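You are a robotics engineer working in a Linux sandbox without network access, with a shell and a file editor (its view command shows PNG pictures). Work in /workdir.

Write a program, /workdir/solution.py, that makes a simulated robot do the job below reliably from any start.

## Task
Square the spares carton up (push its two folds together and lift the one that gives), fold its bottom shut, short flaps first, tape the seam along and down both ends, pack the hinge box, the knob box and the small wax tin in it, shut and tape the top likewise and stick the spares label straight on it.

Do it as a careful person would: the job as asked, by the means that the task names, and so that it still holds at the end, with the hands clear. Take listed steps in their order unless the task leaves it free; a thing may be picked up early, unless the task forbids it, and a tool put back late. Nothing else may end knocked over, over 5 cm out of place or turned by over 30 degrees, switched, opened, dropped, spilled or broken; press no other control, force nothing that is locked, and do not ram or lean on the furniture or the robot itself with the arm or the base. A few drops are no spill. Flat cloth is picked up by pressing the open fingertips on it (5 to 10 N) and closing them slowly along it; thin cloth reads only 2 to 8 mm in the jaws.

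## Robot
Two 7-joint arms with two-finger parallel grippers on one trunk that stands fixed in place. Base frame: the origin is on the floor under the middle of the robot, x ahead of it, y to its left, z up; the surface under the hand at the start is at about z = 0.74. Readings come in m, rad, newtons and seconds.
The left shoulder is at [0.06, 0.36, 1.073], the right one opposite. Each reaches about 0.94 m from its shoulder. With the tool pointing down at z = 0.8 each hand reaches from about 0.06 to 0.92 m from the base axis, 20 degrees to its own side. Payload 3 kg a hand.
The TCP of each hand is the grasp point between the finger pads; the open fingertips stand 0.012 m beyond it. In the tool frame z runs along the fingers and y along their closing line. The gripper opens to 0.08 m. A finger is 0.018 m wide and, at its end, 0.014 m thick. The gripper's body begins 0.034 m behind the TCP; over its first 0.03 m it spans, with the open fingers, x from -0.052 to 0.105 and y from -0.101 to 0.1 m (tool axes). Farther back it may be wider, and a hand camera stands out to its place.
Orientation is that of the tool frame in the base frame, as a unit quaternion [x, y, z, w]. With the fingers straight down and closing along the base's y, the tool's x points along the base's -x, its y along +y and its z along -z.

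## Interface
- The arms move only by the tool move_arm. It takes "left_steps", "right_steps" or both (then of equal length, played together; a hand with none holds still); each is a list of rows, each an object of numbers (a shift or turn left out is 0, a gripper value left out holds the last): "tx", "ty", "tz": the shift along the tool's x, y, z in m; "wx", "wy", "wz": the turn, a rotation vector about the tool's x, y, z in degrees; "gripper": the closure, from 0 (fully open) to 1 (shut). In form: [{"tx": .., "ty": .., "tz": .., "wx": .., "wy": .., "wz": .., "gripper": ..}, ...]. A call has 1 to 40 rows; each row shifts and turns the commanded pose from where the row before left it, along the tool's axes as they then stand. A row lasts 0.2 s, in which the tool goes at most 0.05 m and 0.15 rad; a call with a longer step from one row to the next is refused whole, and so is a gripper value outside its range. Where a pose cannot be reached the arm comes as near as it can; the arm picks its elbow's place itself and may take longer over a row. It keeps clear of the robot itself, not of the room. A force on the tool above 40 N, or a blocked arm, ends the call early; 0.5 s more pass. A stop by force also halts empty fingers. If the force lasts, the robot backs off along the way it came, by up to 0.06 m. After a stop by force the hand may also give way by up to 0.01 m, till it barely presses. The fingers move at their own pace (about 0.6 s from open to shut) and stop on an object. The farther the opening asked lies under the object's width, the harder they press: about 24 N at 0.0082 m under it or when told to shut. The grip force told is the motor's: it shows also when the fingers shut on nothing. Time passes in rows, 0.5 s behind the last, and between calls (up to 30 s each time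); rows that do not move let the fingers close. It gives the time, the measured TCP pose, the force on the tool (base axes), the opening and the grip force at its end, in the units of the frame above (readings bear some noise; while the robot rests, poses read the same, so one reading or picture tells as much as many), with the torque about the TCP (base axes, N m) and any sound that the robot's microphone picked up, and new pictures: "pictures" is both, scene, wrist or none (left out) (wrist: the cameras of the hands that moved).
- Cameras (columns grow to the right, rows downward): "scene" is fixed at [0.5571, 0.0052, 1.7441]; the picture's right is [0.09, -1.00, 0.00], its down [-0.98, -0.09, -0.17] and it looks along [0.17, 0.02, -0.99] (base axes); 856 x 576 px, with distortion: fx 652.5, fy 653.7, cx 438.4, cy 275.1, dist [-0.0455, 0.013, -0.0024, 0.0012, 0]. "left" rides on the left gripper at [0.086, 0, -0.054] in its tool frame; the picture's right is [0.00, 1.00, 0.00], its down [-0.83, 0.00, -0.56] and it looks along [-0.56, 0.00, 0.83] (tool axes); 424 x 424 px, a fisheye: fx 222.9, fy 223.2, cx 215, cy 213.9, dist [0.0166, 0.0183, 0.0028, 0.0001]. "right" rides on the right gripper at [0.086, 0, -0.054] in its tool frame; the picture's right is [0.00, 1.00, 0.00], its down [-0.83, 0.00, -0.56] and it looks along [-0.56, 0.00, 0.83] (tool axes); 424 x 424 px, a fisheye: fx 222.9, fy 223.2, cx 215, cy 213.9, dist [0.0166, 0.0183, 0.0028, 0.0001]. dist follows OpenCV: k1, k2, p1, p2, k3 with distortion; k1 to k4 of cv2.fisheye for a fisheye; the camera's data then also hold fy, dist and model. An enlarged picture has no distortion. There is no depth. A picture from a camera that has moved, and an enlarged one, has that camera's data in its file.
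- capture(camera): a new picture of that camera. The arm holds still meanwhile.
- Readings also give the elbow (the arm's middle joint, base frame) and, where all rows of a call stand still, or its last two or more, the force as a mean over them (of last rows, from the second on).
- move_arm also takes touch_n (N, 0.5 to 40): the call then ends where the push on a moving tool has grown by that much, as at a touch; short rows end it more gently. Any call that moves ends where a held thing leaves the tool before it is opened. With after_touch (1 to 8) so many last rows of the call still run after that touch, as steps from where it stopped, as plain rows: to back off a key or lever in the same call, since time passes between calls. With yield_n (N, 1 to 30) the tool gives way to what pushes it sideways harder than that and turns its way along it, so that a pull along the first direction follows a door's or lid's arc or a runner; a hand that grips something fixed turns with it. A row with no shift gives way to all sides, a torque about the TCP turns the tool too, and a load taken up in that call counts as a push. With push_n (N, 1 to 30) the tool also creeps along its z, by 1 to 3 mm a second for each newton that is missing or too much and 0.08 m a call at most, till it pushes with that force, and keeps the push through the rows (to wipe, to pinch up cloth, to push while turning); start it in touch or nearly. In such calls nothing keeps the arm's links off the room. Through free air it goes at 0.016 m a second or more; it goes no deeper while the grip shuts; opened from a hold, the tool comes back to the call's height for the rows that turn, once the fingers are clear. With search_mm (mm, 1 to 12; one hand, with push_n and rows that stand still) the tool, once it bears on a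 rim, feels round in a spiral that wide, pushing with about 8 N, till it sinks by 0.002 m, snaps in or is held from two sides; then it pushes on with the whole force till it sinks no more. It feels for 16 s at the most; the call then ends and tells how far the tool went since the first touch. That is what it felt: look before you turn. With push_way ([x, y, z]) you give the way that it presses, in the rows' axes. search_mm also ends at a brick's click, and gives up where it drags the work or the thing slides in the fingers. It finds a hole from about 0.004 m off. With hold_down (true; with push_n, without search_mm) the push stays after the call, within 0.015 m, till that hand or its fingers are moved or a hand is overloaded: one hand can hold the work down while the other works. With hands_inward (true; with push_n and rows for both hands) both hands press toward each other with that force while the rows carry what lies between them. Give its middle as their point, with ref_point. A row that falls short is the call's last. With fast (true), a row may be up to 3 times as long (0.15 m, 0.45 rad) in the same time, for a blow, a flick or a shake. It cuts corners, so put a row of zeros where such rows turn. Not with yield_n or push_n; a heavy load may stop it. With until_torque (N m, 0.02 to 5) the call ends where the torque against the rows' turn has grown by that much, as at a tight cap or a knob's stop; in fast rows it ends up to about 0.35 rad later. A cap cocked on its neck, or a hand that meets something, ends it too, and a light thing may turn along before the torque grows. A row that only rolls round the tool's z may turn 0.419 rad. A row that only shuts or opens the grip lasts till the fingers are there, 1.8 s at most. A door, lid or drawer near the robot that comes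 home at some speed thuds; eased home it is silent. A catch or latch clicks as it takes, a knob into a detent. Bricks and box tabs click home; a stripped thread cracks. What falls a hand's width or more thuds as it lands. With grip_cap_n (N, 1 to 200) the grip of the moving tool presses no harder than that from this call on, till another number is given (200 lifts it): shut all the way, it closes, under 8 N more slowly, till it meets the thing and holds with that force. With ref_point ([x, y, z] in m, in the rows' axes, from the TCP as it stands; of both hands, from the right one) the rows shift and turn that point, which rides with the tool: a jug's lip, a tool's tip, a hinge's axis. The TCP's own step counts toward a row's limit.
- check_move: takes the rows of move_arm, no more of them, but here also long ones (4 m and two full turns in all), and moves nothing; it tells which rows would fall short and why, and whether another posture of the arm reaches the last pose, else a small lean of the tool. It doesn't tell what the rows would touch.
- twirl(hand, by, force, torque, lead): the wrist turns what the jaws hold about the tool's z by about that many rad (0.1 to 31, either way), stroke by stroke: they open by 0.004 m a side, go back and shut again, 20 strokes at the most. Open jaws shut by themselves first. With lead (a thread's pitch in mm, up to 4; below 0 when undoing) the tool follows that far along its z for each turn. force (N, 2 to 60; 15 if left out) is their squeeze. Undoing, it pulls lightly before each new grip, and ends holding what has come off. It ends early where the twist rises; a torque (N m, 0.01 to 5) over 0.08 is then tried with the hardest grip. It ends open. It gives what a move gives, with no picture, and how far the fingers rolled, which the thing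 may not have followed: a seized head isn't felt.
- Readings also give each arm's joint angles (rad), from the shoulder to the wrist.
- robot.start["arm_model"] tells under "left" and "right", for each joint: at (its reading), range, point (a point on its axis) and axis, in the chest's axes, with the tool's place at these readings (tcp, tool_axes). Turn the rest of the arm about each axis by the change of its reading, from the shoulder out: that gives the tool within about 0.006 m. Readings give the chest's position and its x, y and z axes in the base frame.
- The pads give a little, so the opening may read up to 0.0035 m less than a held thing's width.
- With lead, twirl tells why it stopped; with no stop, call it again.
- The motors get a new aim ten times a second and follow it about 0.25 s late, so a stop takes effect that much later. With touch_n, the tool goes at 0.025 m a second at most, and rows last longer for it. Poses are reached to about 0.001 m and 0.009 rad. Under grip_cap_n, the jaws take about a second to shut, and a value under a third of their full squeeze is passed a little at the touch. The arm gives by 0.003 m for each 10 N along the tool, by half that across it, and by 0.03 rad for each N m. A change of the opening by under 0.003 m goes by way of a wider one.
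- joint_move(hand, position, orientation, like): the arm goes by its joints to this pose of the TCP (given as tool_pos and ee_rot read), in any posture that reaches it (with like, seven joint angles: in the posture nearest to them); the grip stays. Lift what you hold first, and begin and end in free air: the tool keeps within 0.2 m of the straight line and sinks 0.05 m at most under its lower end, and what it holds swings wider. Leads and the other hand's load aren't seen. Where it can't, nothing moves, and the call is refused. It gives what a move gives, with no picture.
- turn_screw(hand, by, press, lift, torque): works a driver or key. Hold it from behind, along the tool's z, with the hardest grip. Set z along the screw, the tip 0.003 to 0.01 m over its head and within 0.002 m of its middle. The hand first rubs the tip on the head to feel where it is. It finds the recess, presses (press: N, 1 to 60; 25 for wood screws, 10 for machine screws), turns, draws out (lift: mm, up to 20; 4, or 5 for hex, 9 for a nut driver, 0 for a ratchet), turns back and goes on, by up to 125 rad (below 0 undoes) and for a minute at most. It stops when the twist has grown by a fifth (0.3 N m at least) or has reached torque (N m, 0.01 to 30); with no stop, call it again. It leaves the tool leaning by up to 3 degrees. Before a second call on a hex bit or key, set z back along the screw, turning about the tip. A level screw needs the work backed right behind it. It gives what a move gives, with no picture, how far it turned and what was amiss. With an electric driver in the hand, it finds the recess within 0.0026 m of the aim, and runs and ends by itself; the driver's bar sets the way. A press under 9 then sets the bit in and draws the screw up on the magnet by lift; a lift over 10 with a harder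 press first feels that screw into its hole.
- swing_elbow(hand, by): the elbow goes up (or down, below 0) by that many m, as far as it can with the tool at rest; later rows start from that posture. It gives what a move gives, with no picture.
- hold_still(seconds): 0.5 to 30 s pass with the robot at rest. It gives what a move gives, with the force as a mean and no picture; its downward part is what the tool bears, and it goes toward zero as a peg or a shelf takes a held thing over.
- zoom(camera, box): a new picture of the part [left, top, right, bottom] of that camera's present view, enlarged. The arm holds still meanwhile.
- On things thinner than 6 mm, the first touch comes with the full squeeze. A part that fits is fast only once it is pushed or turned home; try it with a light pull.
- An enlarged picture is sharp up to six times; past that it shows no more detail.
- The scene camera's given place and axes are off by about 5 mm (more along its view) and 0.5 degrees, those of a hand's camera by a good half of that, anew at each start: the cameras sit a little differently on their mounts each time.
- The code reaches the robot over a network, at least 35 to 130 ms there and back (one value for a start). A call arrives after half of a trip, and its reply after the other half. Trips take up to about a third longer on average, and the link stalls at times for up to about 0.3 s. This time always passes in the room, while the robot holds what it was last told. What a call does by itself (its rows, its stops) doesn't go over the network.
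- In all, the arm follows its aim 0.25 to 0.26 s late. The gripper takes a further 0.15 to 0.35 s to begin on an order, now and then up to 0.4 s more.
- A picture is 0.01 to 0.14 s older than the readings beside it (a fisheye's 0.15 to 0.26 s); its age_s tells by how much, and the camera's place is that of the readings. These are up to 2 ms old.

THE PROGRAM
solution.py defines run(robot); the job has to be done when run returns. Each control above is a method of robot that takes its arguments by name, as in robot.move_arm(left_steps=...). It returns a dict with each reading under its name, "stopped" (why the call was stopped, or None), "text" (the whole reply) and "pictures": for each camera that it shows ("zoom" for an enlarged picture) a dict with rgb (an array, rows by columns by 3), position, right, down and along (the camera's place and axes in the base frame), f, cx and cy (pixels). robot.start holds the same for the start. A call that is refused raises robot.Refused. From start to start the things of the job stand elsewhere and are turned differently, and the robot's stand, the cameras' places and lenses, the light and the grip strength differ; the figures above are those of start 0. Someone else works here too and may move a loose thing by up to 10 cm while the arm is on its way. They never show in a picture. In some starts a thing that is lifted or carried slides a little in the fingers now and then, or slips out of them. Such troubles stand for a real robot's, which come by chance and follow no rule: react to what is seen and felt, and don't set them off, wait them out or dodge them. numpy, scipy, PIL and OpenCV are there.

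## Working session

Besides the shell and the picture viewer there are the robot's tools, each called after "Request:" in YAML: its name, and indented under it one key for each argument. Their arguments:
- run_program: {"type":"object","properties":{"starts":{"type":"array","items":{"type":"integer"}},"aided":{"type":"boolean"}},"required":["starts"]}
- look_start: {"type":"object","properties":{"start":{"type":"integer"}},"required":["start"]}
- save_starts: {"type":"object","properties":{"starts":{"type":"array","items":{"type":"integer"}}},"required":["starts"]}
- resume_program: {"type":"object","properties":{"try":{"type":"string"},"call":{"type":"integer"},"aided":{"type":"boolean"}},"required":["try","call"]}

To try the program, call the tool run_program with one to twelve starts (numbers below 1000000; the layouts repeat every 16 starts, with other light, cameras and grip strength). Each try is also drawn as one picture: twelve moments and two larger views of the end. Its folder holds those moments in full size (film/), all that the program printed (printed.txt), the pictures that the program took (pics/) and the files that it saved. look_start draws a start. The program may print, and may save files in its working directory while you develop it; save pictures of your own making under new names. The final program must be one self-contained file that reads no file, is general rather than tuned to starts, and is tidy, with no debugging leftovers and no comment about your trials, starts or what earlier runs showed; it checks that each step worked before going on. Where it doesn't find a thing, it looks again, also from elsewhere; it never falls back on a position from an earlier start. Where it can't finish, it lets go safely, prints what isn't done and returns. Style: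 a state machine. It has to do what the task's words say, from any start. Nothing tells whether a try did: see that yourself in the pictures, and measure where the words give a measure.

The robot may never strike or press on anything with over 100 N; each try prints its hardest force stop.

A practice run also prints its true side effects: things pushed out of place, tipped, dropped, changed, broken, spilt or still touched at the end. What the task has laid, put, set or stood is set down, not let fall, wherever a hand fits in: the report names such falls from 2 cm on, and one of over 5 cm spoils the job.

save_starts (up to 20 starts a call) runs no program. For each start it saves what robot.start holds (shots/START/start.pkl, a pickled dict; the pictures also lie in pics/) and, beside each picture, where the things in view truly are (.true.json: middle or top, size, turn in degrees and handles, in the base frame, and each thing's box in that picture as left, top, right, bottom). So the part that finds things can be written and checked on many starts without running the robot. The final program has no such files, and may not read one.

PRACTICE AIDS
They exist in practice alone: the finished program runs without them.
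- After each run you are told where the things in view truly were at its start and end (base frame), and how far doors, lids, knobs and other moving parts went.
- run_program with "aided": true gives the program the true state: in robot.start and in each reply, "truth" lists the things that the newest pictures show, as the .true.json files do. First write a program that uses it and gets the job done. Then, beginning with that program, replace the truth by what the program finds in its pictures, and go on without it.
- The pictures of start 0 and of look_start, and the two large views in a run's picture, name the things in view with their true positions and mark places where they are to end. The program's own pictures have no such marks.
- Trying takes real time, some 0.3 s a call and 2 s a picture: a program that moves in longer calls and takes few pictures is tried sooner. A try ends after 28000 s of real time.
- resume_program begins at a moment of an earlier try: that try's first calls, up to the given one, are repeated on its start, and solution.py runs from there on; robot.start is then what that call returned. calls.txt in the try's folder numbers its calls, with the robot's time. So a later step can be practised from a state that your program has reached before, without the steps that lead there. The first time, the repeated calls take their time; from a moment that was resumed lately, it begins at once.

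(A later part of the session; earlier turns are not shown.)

Request:
run_program:
  starts: [243,249,252,254,255,228]
  aided: true

```text
start 243: the program ran to its end; ended at 807 s after 317 calls; force stops 0; side effects: none; picture: runs/045_start243/film.png
truly, at the start (base frame, m): spares carton middle [0.7, 0.0, 0.742], turned -90.0 degrees; hinge box middle [0.779, 0.282, 0.755], turned 172.0 degrees; spares carton inside top [0.655, 0.0, 0.823], turned -90.0 degrees; knob box middle [0.597, 0.29, 0.758], turned -70.0 degrees; small wax tin middle [0.757, 0.182, 0.757], turned 26.0 degrees; spares label middle [0.815, -0.4, 0.815], turned -90.0 degrees; spares carton back bottom flap middle [0.609, -0.16, 0.751], turned to 0.0 degrees (shut 90.0, open 0.0); spares carton back wall middle [0.7, -0.16, 0.751], turned to 178.0 degrees (shut 90.0, open 0.0); red tape gun middle [0.635, -0.466, 0.769], turned 82.0 degrees; spares carton front bottom flap middle [0.609, 0.0, 0.742], turned to 0.0 degrees (shut 90.0, open 0.0); spares carton left bottom flap middle [0.613, 0.03, 0.748], turned to 0.0 degrees (shut 90.0, open 0.0); spares carton back top flap middle [0.791, -0.16, 0.751], turned to 0.0 degrees (shut 90.0, open 0.0); spares carton left wall middle [0.7, 0.03, 0.748], turned to 2.0 degrees (shut 90.0, open 0.0); label feeder middle [0.841, -0.4, 0.777], turned -90.0 degrees; spares carton front top flap middle [0.791, 0.0, 0.742], turned to 0.0 degrees (shut 90.0, open 0.0); spares carton left top flap middle [0.787, 0.03, 0.748], turned to 0.0 degrees (shut 90.0, open 0.0)
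truly, at the end (base frame, m): spares carton middle [0.645, -0.129, 0.792], turned 180.0 degrees; spares label middle [0.646, -0.087, 0.845], turned -90.0 degrees; red tape gun middle [0.633, -0.467, 0.769], turned 84.0 degrees; spares carton back top flap middle [0.64, -0.006, 0.843], turned to 90.1 degrees (shut 90.0, open 0.0); spares carton front top flap middle [0.646, -0.088, 0.843], turned to 90.2 degrees (shut 90.0, open 0.0); spares carton back wall middle [0.64, 0.035, 0.792], turned to 92.4 degrees (shut 90.0, open 0.0); spares carton right top flap middle [0.571, -0.045, 0.839], turned to 89.9 degrees (shut 90.0, open 0.0); label feeder middle [0.841, -0.4, 0.777], turned -90.0 degrees
truly, parts that move: spares carton back bottom flap turns from 90 (shut) to 0 (open) degrees: 0 at the start, -61.6 to 90.3 on the way, 90 at the end; spares carton back wall turns from 90 (shut) to 0 (open) degrees: 178 at the start, 45 to 178 on the way, 92.4 at the end; spares carton front bottom flap turns from 90 (shut) to 0 (open) degrees: 0 at the start, -8.1 to 90.3 on the way, 90 at the end; spares carton left bottom flap turns from 90 (shut) to 0 (open) degrees: 0 at the start, 0 to 127.9 on the way, 89.7 at the end; spares carton back top flap turns from 90 (shut) to 0 (open) degrees: 0 at the start, -60.6 to 90.3 on the way, 90.1 at the end; spares carton left wall turns from 90 (shut) to 0 (open) degrees: 2 at the start, 2 to 135 on the way, 87.6 at the end; spares carton front top flap turns from 90 (shut) to 0 (open) degrees: 0 at the start, -10.2 to 90.3 on the way, 90.2 at the end; spares carton left top flap turns from 90 (shut) to 0 (open) degrees: 0 at the start, -1.2 to 127 on the way, 89.9 at the end
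The carton is packed, shut and labelled.

start 249: the program ran to its end; ended at 933 s after 369 calls; force stops 0; side effects: none; picture: runs/045_start249/film.png
truly, at the start (base frame, m): spares carton middle [0.7, 0.1, 0.742], turned -90.0 degrees; hinge box middle [0.903, 0.249, 0.755], turned -41.0 degrees; spares carton inside top [0.655, 0.1, 0.823], turned -90.0 degrees; knob box middle [0.549, 0.271, 0.758], turned -90.0 degrees; small wax tin middle [0.906, 0.088, 0.757], turned 51.0 degrees; spares label middle [0.815, -0.3, 0.815], turned -90.0 degrees; spares carton left bottom flap middle [0.613, 0.13, 0.748], turned to 0.0 degrees (shut 90.0, open 0.0); spares carton left wall middle [0.7, 0.13, 0.748], turned to 2.0 degrees (shut 90.0, open 0.0); spares carton front bottom flap middle [0.609, 0.1, 0.742], turned to 0.0 degrees (shut 90.0, open 0.0); spares carton back wall middle [0.7, -0.06, 0.751], turned to 178.0 degrees (shut 90.0, open 0.0); spares carton back bottom flap middle [0.609, -0.06, 0.751], turned to 0.0 degrees (shut 90.0, open 0.0); spares carton left top flap middle [0.787, 0.13, 0.748], turned to 0.0 degrees (shut 90.0, open 0.0); red tape gun middle [0.635, -0.366, 0.769], turned 82.0 degrees; spares carton back top flap middle [0.791, -0.06, 0.751], turned to 0.0 degrees (shut 90.0, open 0.0); spares carton front top flap middle [0.791, 0.1, 0.742], turned to 0.0 degrees (shut 90.0, open 0.0); label feeder middle [0.841, -0.3, 0.777], turned -90.0 degrees
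truly, at the end (base frame, m): spares carton middle [0.643, -0.082, 0.792], turned 180.0 degrees; spares label middle [0.642, -0.042, 0.845], turned -90.0 degrees; red tape gun middle [0.633, -0.366, 0.769], turned 84.0 degrees; spares carton front top flap middle [0.643, -0.041, 0.843], turned to 90.2 degrees (shut 90.0, open 0.0); spares carton right top flap middle [0.568, 0.002, 0.839], turned to 89.9 degrees (shut 90.0, open 0.0); spares carton left top flap middle [0.711, -0.002, 0.839], turned to 89.9 degrees (shut 90.0, open 0.0); spares carton right wall middle [0.528, 0.0, 0.792], turned to 87.6 degrees (shut 90.0, open 0.0); spares carton back top flap middle [0.637, 0.041, 0.843], turned to 90.1 degrees (shut 90.0, open 0.0); label feeder middle [0.841, -0.3, 0.777], turned -90.0 degrees; spares carton back wall middle [0.637, 0.082, 0.792], turned to 92.4 degrees (shut 90.0, open 0.0)
truly, parts that move: spares carton left bottom flap turns from 90 (shut) to 0 (open) degrees: 0 at the start, 0 to 127.2 on the way, 89.7 at the end; spares carton left wall turns from 90 (shut) to 0 (open) degrees: 2 at the start, 2 to 135 on the way, 87.6 at the end; spares carton front bottom flap turns from 90 (shut) to 0 (open) degrees: 0 at the start, -8.1 to 90.3 on the way, 90 at the end; spares carton back wall turns from 90 (shut) to 0 (open) degrees: 178 at the start, 45 to 178 on the way, 92.4 at the end; spares carton back bottom flap turns from 90 (shut) to 0 (open) degrees: 0 at the start, -63.5 to 90.3 on the way, 90 at the end; spares carton left top flap turns from 90 (shut) to 0 (open) degrees: 0 at the start, -1.4 to 126.5 on the way, 89.9 at the end; spares carton back top flap turns from 90 (shut) to 0 (open) degrees: 0 at the start, -63.5 to 90.3 on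 the way, 90.1 at the end; spares carton front top flap turns from 90 (shut) to 0 (open) degrees: 0 at the start, -9.3 to 90.3 on the way, 90.2 at the end
pack: the fingers came down on something by the hinge box
The carton is packed, shut and labelled.

start 252: the program ran to its end; ended at 958 s after 396 calls; force stops 0; side effects: none; picture: runs/045_start252/film.png
truly, at the start (base frame, m): spares carton middle [0.7, 0.1, 0.742], turned -90.0 degrees; hinge box middle [0.693, 0.389, 0.755], turned 103.0 degrees; spares carton inside top [0.655, 0.1, 0.823], turned -90.0 degrees; knob box middle [0.89, 0.248, 0.758], turned -3.0 degrees; small wax tin middle [0.846, 0.375, 0.757], turned -157.0 degrees; spares label middle [0.815, -0.3, 0.815], turned -90.0 degrees; spares carton right wall middle [0.7, -0.09, 0.745], turned to 2.0 degrees (shut 90.0, open 0.0); spares carton right bottom flap middle [0.613, -0.09, 0.745], turned to -0.0 degrees (shut 90.0, open 0.0); spares carton back wall middle [0.7, -0.06, 0.751], turned to 178.0 degrees (shut 90.0, open 0.0); spares carton back bottom flap middle [0.609, -0.06, 0.751], turned to 0.0 degrees (shut 90.0, open 0.0); spares carton right top flap middle [0.787, -0.09, 0.745], turned to -0.0 degrees (shut 90.0, open 0.0); red tape gun middle [0.635, -0.366, 0.769], turned 82.0 degrees; spares carton back top flap middle [0.791, -0.06, 0.751], turned to 0.0 degrees (shut 90.0, open 0.0); label feeder middle [0.841, -0.3, 0.777], turned -90.0 degrees; spares carton left bottom flap middle [0.613, 0.13, 0.748], turned to 0.0 degrees (shut 90.0, open 0.0); spares carton front bottom flap middle [0.609, 0.1, 0.742], turned to 0.0 degrees (shut 90.0, open 0.0)
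truly, at the end (base frame, m): spares carton middle [0.646, -0.079, 0.792], turned -180.0 degrees; spares label middle [0.645, -0.037, 0.845], turned -90.0 degrees; red tape gun middle [0.631, -0.367, 0.769], turned 86.0 degrees; spares carton front top flap middle [0.645, -0.038, 0.843], turned to 90.2 degrees (shut 90.0, open 0.0); spares carton right top flap middle [0.57, 0.004, 0.839], turned to 89.9 degrees (shut 90.0, open 0.0); spares carton left top flap middle [0.713, 0.002, 0.839], turned to 89.9 degrees (shut 90.0, open 0.0); spares carton right wall middle [0.53, 0.002, 0.792], turned to 87.6 degrees (shut 90.0, open 0.0); spares carton back top flap middle [0.638, 0.044, 0.843], turned to 90.1 degrees (shut 90.0, open 0.0); spares carton back wall middle [0.638, 0.085, 0.792], turned to 92.4 degrees (shut 90.0, open 0.0); label feeder middle [0.841, -0.3, 0.777], turned -90.0 degrees; spares carton front bottom flap middle [0.645, -0.038, 0.742], turned to 90.0 degrees (shut 90.0, open 0.0)
truly, parts that move: spares carton right wall turns from 90 (shut) to 0 (open) degrees: 2 at the start, 2 to 135 on the way, 87.6 at the end; spares carton right bottom flap turns from 90 (shut) to 0 (open) degrees: -0 at the start, -0 to 126.4 on the way, 89.7 at the end; spares carton back wall turns from 90 (shut) to 0 (open) degrees: 178 at the start, 45 to 178 on the way, 92.4 at the end; spares carton back bottom flap turns from 90 (shut) to 0 (open) degrees: 0 at the start, -63.6 to 90.3 on the way, 90 at the end; spares carton right top flap turns from 90 (shut) to 0 (open) degrees: -0 at the start, -0 to 128.5 on the way, 89.9 at the end; spares carton back top flap turns from 90 (shut) to 0 (open) degrees: 0 at the start, -60.6 to 90.3 on the way, 90.1 at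 the end; spares carton left bottom flap turns from 90 (shut) to 0 (open) degrees: 0 at the start, 0 to 127.4 on the way, 89.7 at the end; spares carton front bottom flap turns from 90 (shut) to 0 (open) degrees: 0 at the start, -7.7 to 90.3 on the way, 90 at the end
fetch_gun: the arm stopped in row 11 (right hand): the held thing left the tool; the commanded pose is now the measured one
pack: the arm stopped in row 7 (left hand): the held thing left the tool; the commanded pose is now the measured one
fetch_gun: the tape gun slipped out
while letting go: the arm stopped in row 1 (right hand): the held thing left the tool; the commanded pose is now the measured one
The carton is packed, shut and labelled.

start 254: the program ran to its end; ended at 790 s after 316 calls; force stops 0; side effects: none; picture: runs/045_start254/film.png
truly, at the start (base frame, m): hinge box middle [0.669, 0.382, 0.755], turned 75.0 degrees; spares carton inside top [0.654, 0.139, 0.823], turned -101.0 degrees; knob box middle [0.576, 0.357, 0.758], turned -91.0 degrees; small wax tin middle [0.812, 0.394, 0.757], turned 65.0 degrees; spares label middle [0.891, -0.256, 0.815], turned -121.0 degrees; spares carton right bottom flap middle [0.576, -0.039, 0.745], turned to -0.0 degrees (shut 90.0, open 0.0); spares carton back wall middle [0.668, -0.026, 0.751], turned to 178.0 degrees (shut 90.0, open 0.0); spares carton back bottom flap middle [0.578, -0.009, 0.751], turned to 0.0 degrees (shut 90.0, open 0.0); spares carton back top flap middle [0.758, -0.043, 0.751], turned to 0.0 degrees (shut 90.0, open 0.0); red tape gun middle [0.714, -0.323, 0.769], turned 79.0 degrees; spares carton left bottom flap middle [0.618, 0.177, 0.748], turned to 0.0 degrees (shut 90.0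, open 0.0); spares carton front bottom flap middle [0.608, 0.148, 0.742], turned to 0.0 degrees (shut 90.0, open 0.0); spares carton left wall middle [0.704, 0.161, 0.748], turned to 2.0 degrees (shut 90.0, open 0.0); spares carton front top flap middle [0.788, 0.114, 0.742], turned to 0.0 degrees (shut 90.0, open 0.0); label feeder middle [0.913, -0.27, 0.777], turned -121.0 degrees; spares carton left top flap middle [0.789, 0.144, 0.748], turned to 0.0 degrees (shut 90.0, open 0.0)
truly, at the end (base frame, m): spares carton middle [0.643, -0.047, 0.792], turned -180.0 degrees; spares label middle [0.642, -0.006, 0.845], turned -89.0 degrees; spares carton front top flap middle [0.643, -0.006, 0.843], turned to 90.2 degrees (shut 90.0, open 0.0); red tape gun middle [0.711, -0.324, 0.769], turned 81.0 degrees; spares carton right top flap middle [0.568, 0.036, 0.839], turned to 89.9 degrees (shut 90.0, open 0.0); spares carton left top flap middle [0.71, 0.034, 0.839], turned to 89.9 degrees (shut 90.0, open 0.0); spares carton right wall middle [0.527, 0.034, 0.792], turned to 87.6 degrees (shut 90.0, open 0.0); spares carton back top flap middle [0.635, 0.076, 0.843], turned to 90.2 degrees (shut 90.0, open 0.0); spares carton back wall middle [0.635, 0.117, 0.792], turned to 92.4 degrees (shut 90.0, open 0.0)
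truly, parts that move: spares carton right bottom flap turns from 90 (shut) to 0 (open) degrees: -0 at the start, -0 to 127.4 on the way, 89.7 at the end; spares carton back wall turns from 90 (shut) to 0 (open) degrees: 178 at the start, 45 to 178 on the way, 92.4 at the end; spares carton back bottom flap turns from 90 (shut) to 0 (open) degrees: 0 at the start, -62.5 to 90.3 on the way, 90 at the end; spares carton back top flap turns from 90 (shut) to 0 (open) degrees: 0 at the start, -61.7 to 90.3 on the way, 90.2 at the end; spares carton left bottom flap turns from 90 (shut) to 0 (open) degrees: 0 at the start, 0 to 127.2 on the way, 89.7 at the end; spares carton front bottom flap turns from 90 (shut) to 0 (open) degrees: 0 at the start, -9.2 to 90.3 on the way, 90 at the end; spares carton left wall turns from 90 (shut) to 0 (open) degrees: 2 at the start, 2 to 135 on the way, 87.6 at the end; spares carton front top flap turns from 90 (shut) to 0 (open) degrees: 0 at the start, -9.3 to 90.3 on the way, 90.2 at the end
The carton is packed, shut and labelled.

start 255: the program ran to its end; ended at 394 s after 168 calls; force stops 0; side effects: none; picture: runs/045_start255/film.png
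truly, at the start (base frame, m): hinge box middle [0.73, 0.247, 0.755], turned 7.0 degrees; spares carton inside top [0.64, -0.056, 0.823], turned -108.0 degrees; knob box middle [0.79, 0.15, 0.758], turned -137.0 degrees; small wax tin middle [0.868, 0.044, 0.757], turned 0.0 degrees; spares label middle [0.875, -0.364, 0.815], turned -91.0 degrees; spares carton left bottom flap middle [0.608, -0.014, 0.748], turned to 0.0 degrees (shut 90.0, open 0.0); spares carton right wall middle [0.624, -0.251, 0.745], turned to 2.0 degrees (shut 90.0, open 0.0); spares carton right bottom flap middle [0.541, -0.224, 0.745], turned to -0.0 degrees (shut 90.0, open 0.0); spares carton back wall middle [0.633, -0.222, 0.751], turned to 178.0 degrees (shut 90.0, open 0.0); spares carton back bottom flap middle [0.546, -0.194, 0.751], turned to 0.0 degrees (shut 90.0, open 0.0); spares carton front bottom flap middle [0.595, -0.042, 0.742], turned to 0.0 degrees (shut 90.0, open 0.0); spares carton right top flap middle [0.707, -0.277, 0.745], turned to -0.0 degrees (shut 90.0, open 0.0); spares carton back top flap middle [0.72, -0.25, 0.751], turned to 0.0 degrees (shut 90.0, open 0.0); spares carton left wall middle [0.692, -0.041, 0.748], turned to 2.0 degrees (shut 90.0, open 0.0); red tape gun middle [0.728, -0.516, 0.769], turned 100.0 degrees; spares carton left top flap middle [0.775, -0.068, 0.748], turned to 0.0 degrees (shut 90.0, open 0.0)
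truly, at the end (base frame, m): spares carton middle [0.636, -0.135, 0.871], turned 1.0 degrees; hinge box middle [0.73, 0.247, 0.755], turned 7.0 degrees; spares carton inside top [0.634, -0.053, 0.916], turned 1.0 degrees; knob box middle [0.823, 0.354, 0.758], turned -121.0 degrees; small wax tin middle [0.596, 0.256, 0.757], turned 10.0 degrees; spares label middle [0.875, -0.364, 0.815], turned -91.0 degrees; spares carton front bottom flap middle [0.635, -0.102, 0.947], turned to 53.1 degrees (shut 90.0, open 0.0); spares carton right bottom flap middle [0.708, -0.05, 0.919], turned to 88.8 degrees (shut 90.0, open 0.0); spares carton right wall middle [0.749, -0.05, 0.871], turned to 87.6 degrees (shut 90.0, open 0.0); spares carton back bottom flap middle [0.639, -0.004, 0.947], turned to 53.1 degrees (shut 90.0, open 0.0); spares carton left bottom flap middle [0.566, -0.056, 0.919], turned to 88.8 degrees (shut 90.0, open 0.0); spares carton right top flap middle [0.748, -0.05, 0.784], turned to 1.3 degrees (shut 90.0, open 0.0); spares carton back wall middle [0.638, 0.029, 0.871], turned to 92.4 degrees (shut 90.0, open 0.0); label feeder middle [0.901, -0.365, 0.777], turned -91.0 degrees; spares carton front top flap middle [0.636, -0.134, 0.78], turned to 1.1 degrees (shut 90.0, open 0.0); red tape gun middle [0.954, -0.086, 0.769], turned 120.0 degrees
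truly, parts that move: spares carton left bottom flap turns from 90 (shut) to 0 (open) degrees: 0 at the start, 0 to 128 on the way, 88.8 at the end; spares carton right wall turns from 90 (shut) to 0 (open) degrees: 2 at the start, 2 to 135 on the way, 87.6 at the end; spares carton right bottom flap turns from 90 (shut) to 0 (open) degrees: -0 at the start, -0 to 123.9 on the way, 88.8 at the end; spares carton back wall turns from 90 (shut) to 0 (open) degrees: 178 at the start, 45 to 178 on the way, 92.4 at the end; spares carton back bottom flap turns from 90 (shut) to 0 (open) degrees: 0 at the start, -62.7 to 90.3 on the way, 53.1 at the end; spares carton front bottom flap turns from 90 (shut) to 0 (open) degrees: 0 at the start, -8 to 90.3 on the way, 53.1 at the end; spares carton right top flap turns from 90 (shut) to 0 (open) degrees: -0 at the start, -0 to 1.5 on the way, 1.3 at the end; spares carton back top flap turns from 90 (shut) to 0 (open) degrees: 0 at the start, -0.3 to 4.2 on the way, 1.3 at the end
clear_space: the fingers missed the knob box
fetch_gun: the arm stopped in row 7 (right hand): the held thing left the tool; the commanded pose is now the measured one
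return_gun: the right hand fell short of its aim
return_gun: the right hand fell short of its aim
return_gun: the right hand fell short of its aim
return_gun: the right hand fell short of its aim
return_gun: the right hand fell short of its aim
Not done: tape the bottom, pack the carton, fold the top shut, tape the top, stick the label on.

start 228: the program ran to its end; ended at 969 s after 389 calls; force stops 0; side effects: none; picture: runs/045_start228/film.png
truly, at the start (base frame, m): spares carton middle [0.725, 0.113, 0.742], turned -102.0 degrees; hinge box middle [0.773, 0.31, 0.755], turned 36.0 degrees; spares carton inside top [0.681, 0.123, 0.823], turned -102.0 degrees; knob box middle [0.664, 0.305, 0.758], turned 88.0 degrees; small wax tin middle [0.919, 0.23, 0.757], turned 129.0 degrees; spares label middle [0.844, -0.282, 0.815], turned -99.0 degrees; spares carton right bottom flap middle [0.6, -0.054, 0.745], turned to -0.0 degrees (shut 90.0, open 0.0); spares carton left bottom flap middle [0.646, 0.161, 0.748], turned to 0.0 degrees (shut 90.0, open 0.0); spares carton back bottom flap middle [0.602, -0.024, 0.751], turned to 0.0 degrees (shut 90.0, open 0.0); spares carton front bottom flap middle [0.636, 0.133, 0.742], turned to 0.0 degrees (shut 90.0, open 0.0); spares carton back wall middle [0.691, -0.043, 0.751], turned to 178.0 degrees (shut 90.0, open 0.0); spares carton left wall middle [0.731, 0.143, 0.748], turned to 2.0 degrees (shut 90.0, open 0.0); spares carton back top flap middle [0.781, -0.062, 0.751], turned to 0.0 degrees (shut 90.0, open 0.0); red tape gun middle [0.696, -0.385, 0.769], turned 80.0 degrees; label feeder middle [0.87, -0.286, 0.777], turned -99.0 degrees; spares carton left top flap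 middle [0.817, 0.124, 0.748], turned to 0.0 degrees (shut 90.0, open 0.0)
truly, at the end (base frame, m): spares carton middle [0.643, -0.087, 0.792], turned 177.0 degrees; spares label middle [0.692, -0.08, 0.843], turned -178.0 degrees; label feeder middle [0.87, -0.286, 0.777], turned -99.0 degrees; red tape gun middle [0.696, -0.386, 0.769], turned 83.0 degrees; spares carton front top flap middle [0.645, -0.046, 0.843], turned to 90.1 degrees (shut 90.0, open 0.0); spares carton left top flap middle [0.715, -0.01, 0.839], turned to 89.9 degrees (shut 90.0, open 0.0); spares carton left wall middle [0.756, -0.011, 0.792], turned to 87.6 degrees (shut 90.0, open 0.0); spares carton back top flap middle [0.643, 0.036, 0.843], turned to 90.1 degrees (shut 90.0, open 0.0); spares carton right top flap middle [0.573, 0.0, 0.839], turned to 89.9 degrees (shut 90.0, open 0.0); spares carton back wall middle [0.645, 0.077, 0.792], turned to 92.4 degrees (shut 90.0, open 0.0); spares carton right wall middle [0.533, 0.001, 0.792], turned to 87.6 degrees (shut 90.0, open 0.0)
truly, parts that move: spares carton right bottom flap turns from 90 (shut) to 0 (open) degrees: -0 at the start, -0 to 126.6 on the way, 89.7 at the end; spares carton left bottom flap turns from 90 (shut) to 0 (open) degrees: 0 at the start, 0 to 128.8 on the way, 89.7 at the end; spares carton back bottom flap turns from 90 (shut) to 0 (open) degrees: 0 at the start, -63.6 to 90.3 on the way, 90 at the end; spares carton front bottom flap turns from 90 (shut) to 0 (open) degrees: 0 at the start, -8.6 to 90.3 on the way, 90 at the end; spares carton back wall turns from 90 (shut) to 0 (open) degrees: 178 at the start, 45 to 178 on the way, 92.4 at the end; spares carton left wall turns from 90 (shut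) to 0 (open) degrees: 2 at the start, 2 to 135 on the way, 87.6 at the end; spares carton back top flap turns from 90 (shut) to 0 (open) degrees: 0 at the start, -59.5 to 90.3 on the way, 90.1 at the end; spares carton left top flap turns from 90 (shut) to 0 (open) degrees: 0 at the start, -1.4 to 126.6 on the way, 89.9 at the end
press_label: the label is not seen to sit straight
fetch_label: the spares label is not where it was
fetch_label: the spares label is not where it was
fetch_label: the spares label is not where it was
fetch_label: the spares label is not where it was
fetch_label: the spares label is not where it was
Not done: stick the label on.
```

```bash
cd /workdir; ls; ls dev; wc -l src/*; ls runs* 2>/dev/null | tail -20
```

```text
dev
pics
runs
shots
solution.py
src
start0
tab.py
b.py
c1.py
chk.py
col.py
dry.py
e1.py
e10.py
e11.py
e12.py
e13.py
e14.py
e2.py
e3.py
e4.py
e5.py
e6.py
e7.py
e8.py
e9.py
el.py
g1.py
harness.py
jt.py
k1.py
k2.py
k3.py
k4.py
k5.py
k6.py
kin.py
lay.py
lg.py
lh.py
lib.py
m1.py
mk.sh
mont.py
mt.py
pk.py
pl.py
pp.sh
rect.py
src_ctx7
src_ctx8
st1.py
st2.py
st3.py
st4.py
st5.py
st6.py
st7.py
sv.py
tp.py
v1.py
v10.py
v2.py
v3.py
v4.py
v5.py
v6.py
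v7.py
v8.py
v9.py
x1.py
x2.py
x3.py
  257 src/p1.py
  315 src/p2.py
  907 src/p3.py
 1479 total
040_start200
040_start208
040_start213
040_start219
041_start208
041_start213
041_start219
042_start226
042_start228
042_start230
042_start231
042_start234
043_start0
044_start0
045_start228
045_start243
045_start249
045_start252
045_start254
045_start255
```

```bash
cd /workdir; cat src/p1.py
```

```text
"""Erects, tapes, packs, shuts and labels the spares carton.

The file has four parts: poses, the arms, sight (outlines of simple solids are fitted to the pictures of
the two hand cameras) and the job itself, a state machine. Lengths are in metres and angles in degrees.
"""
from collections import Counter
from contextlib import suppress
from dataclasses import dataclass, replace
from functools import partial
from itertools import product

import cv2
import numpy as np
from scipy.spatial.transform import Rotation

X, Y, Z = np.eye(3)
SIDE = {"left": 1, "right": -1}
TABLE = 0.74

# The hand, in its tool frame.
OPEN = 0.08
FINGERTIP = 0.012
FINGER_HALF_WIDTH = 0.009
FINGER_THICKNESS = 0.014
CAMERA = np.array([0.086, 0.0, -0.054])
GIVE = 0.0005  # metres by which the arm gives way for each newton


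class Setback(Exception):
    """A step did not turn out as it should."""


# ---------------------------------------------------------------------------------------------- poses

def sin(degrees):
    return np.sin(np.radians(degrees))


def cos(degrees):
    return np.cos(np.radians(degrees))


def wrap(degrees, period=360):
    return (degrees + period / 2) % period - period / 2


def unit(vector):
    return np.asarray(vector, float) / np.linalg.norm(vector)


def heading(vector):
    return np.degrees(np.arctan2(vector[1], vector[0]))


def rot(axis, degrees):
    return Rotation.from_rotvec(unit(axis) * np.radians(degrees)).as_matrix()


def pose(position, rotation=np.eye(3)):
    matrix = np.eye(4)
    matrix[:3, :3], matrix[:3, 3] = rotation, position
    return matrix


def standing(x, y, yaw, z=TABLE):
    """The frame of a thing that stands level."""
    return pose([x, y, z], rot(Z, yaw))


def axes(z, x):
    """The rotation with this z axis whose x axis lies as near as it can to the one given."""
    y = unit(np.cross(z, x))
    return np.column_stack([np.cross(y, unit(z)), y, unit(z)])


def down(yaw):
    """Fingers straight down; at yaw 0 the hand's camera is on the robot's side."""
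    return rot(Z, yaw) @ axes(-Z, -X)


def carry(frame, points):
    """Points given in a frame, in the axes that the frame is given in."""
    return np.asarray(points, float) @ frame[:3, :3].T + frame[:3, 3]


def shifted(frame, by):
    return pose(frame[:3, 3] + by, frame[:3, :3])


def raised(frame, by):
    return shifted(frame, by * Z)


def backed(frame, by):
    """A hand pose drawn back along the fingers."""
    return shifted(frame, -by * frame[:3, 2])


def touching(point, rotation, across=0.0, along=0.0):
    """The hand pose that puts a spot on the fingers' ends (its tool x and y) at a point."""
    return pose(np.asarray(point) - rotation @ [across, along, FINGERTIP], rotation)


def between(start, end):
    """Shift and rotation vector (rad) from one pose to another, in the first one's axes."""
    step = np.linalg.inv(start) @ end
    return step[:3, 3], Rotation.from_matrix(step[:3, :3]).as_rotvec()


def blend(start, end, share):
    shift, turn = between(start, end)
    return start @ pose(share * shift, Rotation.from_rotvec(share * turn).as_matrix())


# ----------------------------------------------------------------------------------------------- arms

class Arms:
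    """Moves the hands through poses given in the base frame and keeps the newest readings."""

    def __init__(self, robot):
        self.robot = robot
        self.reply = robot.start
        self.aim = {hand: self.at(hand) for hand in SIDE}
        self.load = {hand: 0.0 for hand in SIDE}
        self.sounds = ""

    def at(self, hand):
        return pose(self.reply[f"{hand}_tool_pos"], Rotation.from_quat(self.reply[f"{hand}_ee_rot"]).as_matrix())

    def force(self, hand):
        """What pushes on the hand, apart from the weight of its load."""
        return np.array(self.reply[f"{hand}_ft_force"]) + self.load[hand] * Z

    def width(self, hand):
        return self.reply[f"{hand}_grip_width"]

    def shoulder(self, hand):
        return np.array(self.reply["chest position"]) + [0.06, 0.36 * SIDE[hand], 0]

    def wrist(self, hand, target):
        """Where the wrist is for a hand pose, from the shoulder."""
        return backed(target, 0.21)[:3, 3] - self.shoulder(hand)

    def twist(self, hand, target):
        """How far the last joint is turned for a pose with the fingers roughly down, outward being positive."""
        return wrap(SIDE[hand] * (heading(-target[:3, 0]) - heading(self.wrist(hand, target))) + 45) - 45

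    def reaches(self, hand, target, spare=0.0):
        """Whether the arm is long enough for a pose and its last joint turns far enough."""
        wrist = self.wrist(hand, target)
        axial = wrist @ target[:3, 2]
        radial = np.linalg.norm(wrist - axial * target[:3, 2])
        return np.hypot(axial, radial - 0.088) < 0.705 - spare and -200 < self.twist(hand, target) < 105

    def wound(self, hand, way):
        """A way from the hand's aim, with half-way poses where the short way round would pass the wrist's stop."""
        poses = []
        for start, end in zip([self.aim[hand], *way], way):
            first, last = (heading(self.wrist(hand, at)) + SIDE[hand] * self.twist(hand, at) for at in (start, end))
            if abs(last - first) > 150 and max(start[2, 2], end[2, 2]) < -0.45:
                poses.append(pose(blend(start, end, 0.4)[:3, 3], down((first + last) / 2)))
            poses.append(end)
        return poses

    def move(self, left=None, right=None, step=0.04, turn=0.13, width=None, **options):
        """Takes one hand or both through poses, by at most `step` m and `turn` rad a row.

        Returns whether a touch (option touch_n) ended the move. Any other stop is a setback.
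        """
        ways = {hand: way for hand, way in (("left", left), ("right", right)) if way is not None}
        widths = width if isinstance(width, dict) else {hand: width for hand in ways}
        for hand, way in ways.items():
            if np.linalg.norm(self.force(hand)) < 1.6:
                self.aim[hand] = self.at(hand)
            ways[hand] = self.wound(hand, [way] if isinstance(way, np.ndarray) else list(way))
        rows = self.rows(ways, step, turn)
        for first in range(0, len(rows), 40):
            steps = {f"{hand}_steps": [] for hand in ways}
            for row, hand in product(rows[first:first + 40], ways):
                shift, spin = between(self.aim[hand], row[hand])
                values = map(float, [*shift, *np.degrees(spin)])
                steps[f"{hand}_steps"].append(dict(zip(("tx", "ty", "tz", "wx", "wy", "wz"), values)))
                self.aim[hand] = row[hand]
            for hand in ways:
                if widths.get(hand) is not None:
                    steps[f"{hand}_steps"][0]["gripper"] = self.closure(widths[hand])
            if self.play(steps, options):
                return True
            self.check_arrival(ways)
        return False

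    def rows(self, ways, step, turn):
        """Cuts the hands' ways into rows that keep in time with each other and begin and end gently."""
        legs = max(map(len, ways.values()))
        ways = {hand: [self.aim[hand]] + way + way[-1:] * (legs - len(way)) for hand, way in ways.items()}
        lengths = [max(np.linalg.norm(part) / most + 1e-6 for way in ways.values()
                       for part, most in zip(between(way[leg], way[leg + 1]), (step, turn))) for leg in range(legs)]
        total = sum(lengths)
        pace = [0.6] + [1.0] * int(np.ceil(max(total - 1.3, 0))) + [0.5, 0.2] if total > 0.3 else [1.0]
        progress = np.interp(np.cumsum(pace) / sum(pace) * total, np.cumsum([0] + lengths), range(legs + 1))
        return [{hand: blend(way[leg], way[leg + 1], reached - leg) for hand, way in ways.items()}
                for reached in progress for leg in [min(int(reached), legs - 1)]]

    def play(self, steps, options):
        self.reply = self.robot.move_arm(**steps, **options)
        self.sounds += str(self.reply.get("heard") or "")
        stopped = self.reply["stopped"]
        if stopped:
            self.aim = {hand: self.at(hand) for hand in SIDE}
            if "touch_n" not in options or "as much as" not in stopped:
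                raise Setback(f"the arm {stopped}")
        return bool(stopped)

    def check_arrival(self, hands):
        for hand in hands:
            shift, turn = map(np.linalg.norm, between(self.at(hand), self.aim[hand]))
            shift -= 0.0008 * np.linalg.norm(self.force(hand))
            if shift > 0.006 or turn > 0.07:
                self.aim[hand] = self.at(hand)
            if shift > 0.025 or turn > 0.25:
                raise Setback(f"the {hand} hand fell short of its aim")

    @staticmethod
    def closure(width):
        return float(np.clip(1 - width / OPEN, 0, 1))

    def grip(self, hand, width, **options):
        """Sends the fingers to an opening and returns the one that they reach."""
        self.play({f"{hand}_steps": [{"gripper": self.closure(width)}]}, options)
        return self.width(hand)

    def rest(self, *hands, **options):
        """Holds still for a steady reading."""
        self.play({f"{hand}_steps": [{}, {}] for hand in hands}, options)

    def lift_elbow(self, hand):
        """Over many moves the elbow creeps out toward the side wall; in free air, this brings it back on top."""
        joints = list(self.reply[f"{hand}_joint angles"])
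        if abs(joints[2]) > 0.25:
            joints[0], joints[2] = joints[0] + joints[2] * np.cos(joints[1]), 0.0
            self.reply = self.robot.joint_move(hand=hand, position=list(self.reply[f"{hand}_tool_pos"]),
                                               orientation=list(self.reply[f"{hand}_ee_rot"]), like=joints)
            self.aim[hand] = self.at(hand)

    def push(self, hand, direction, newtons, seconds=1.5, **options):
        """Creeps along a direction till the hand bears on something with this force."""
        way = [float(part) for part in self.aim[hand][:3, :3].T @ direction]
        self.play({f"{hand}_steps": [{}] * round(seconds / 0.2)}, dict(options, push_n=newtons, push_way=way))
        self.aim[hand] = shifted(self.at(hand), GIVE * newtons * direction)


def gaze(target, yaw, tilt, distance):
    """The hand pose whose camera has `target` in the middle of what the fingers leave free."""
    rotation = rot(Z, yaw) @ rot(Y, -tilt) @ down(0)
    return pose(np.asarray(target) - rotation @ (CAMERA + distance * np.array([-sin(14), 0, cos(14)])), rotation)
```

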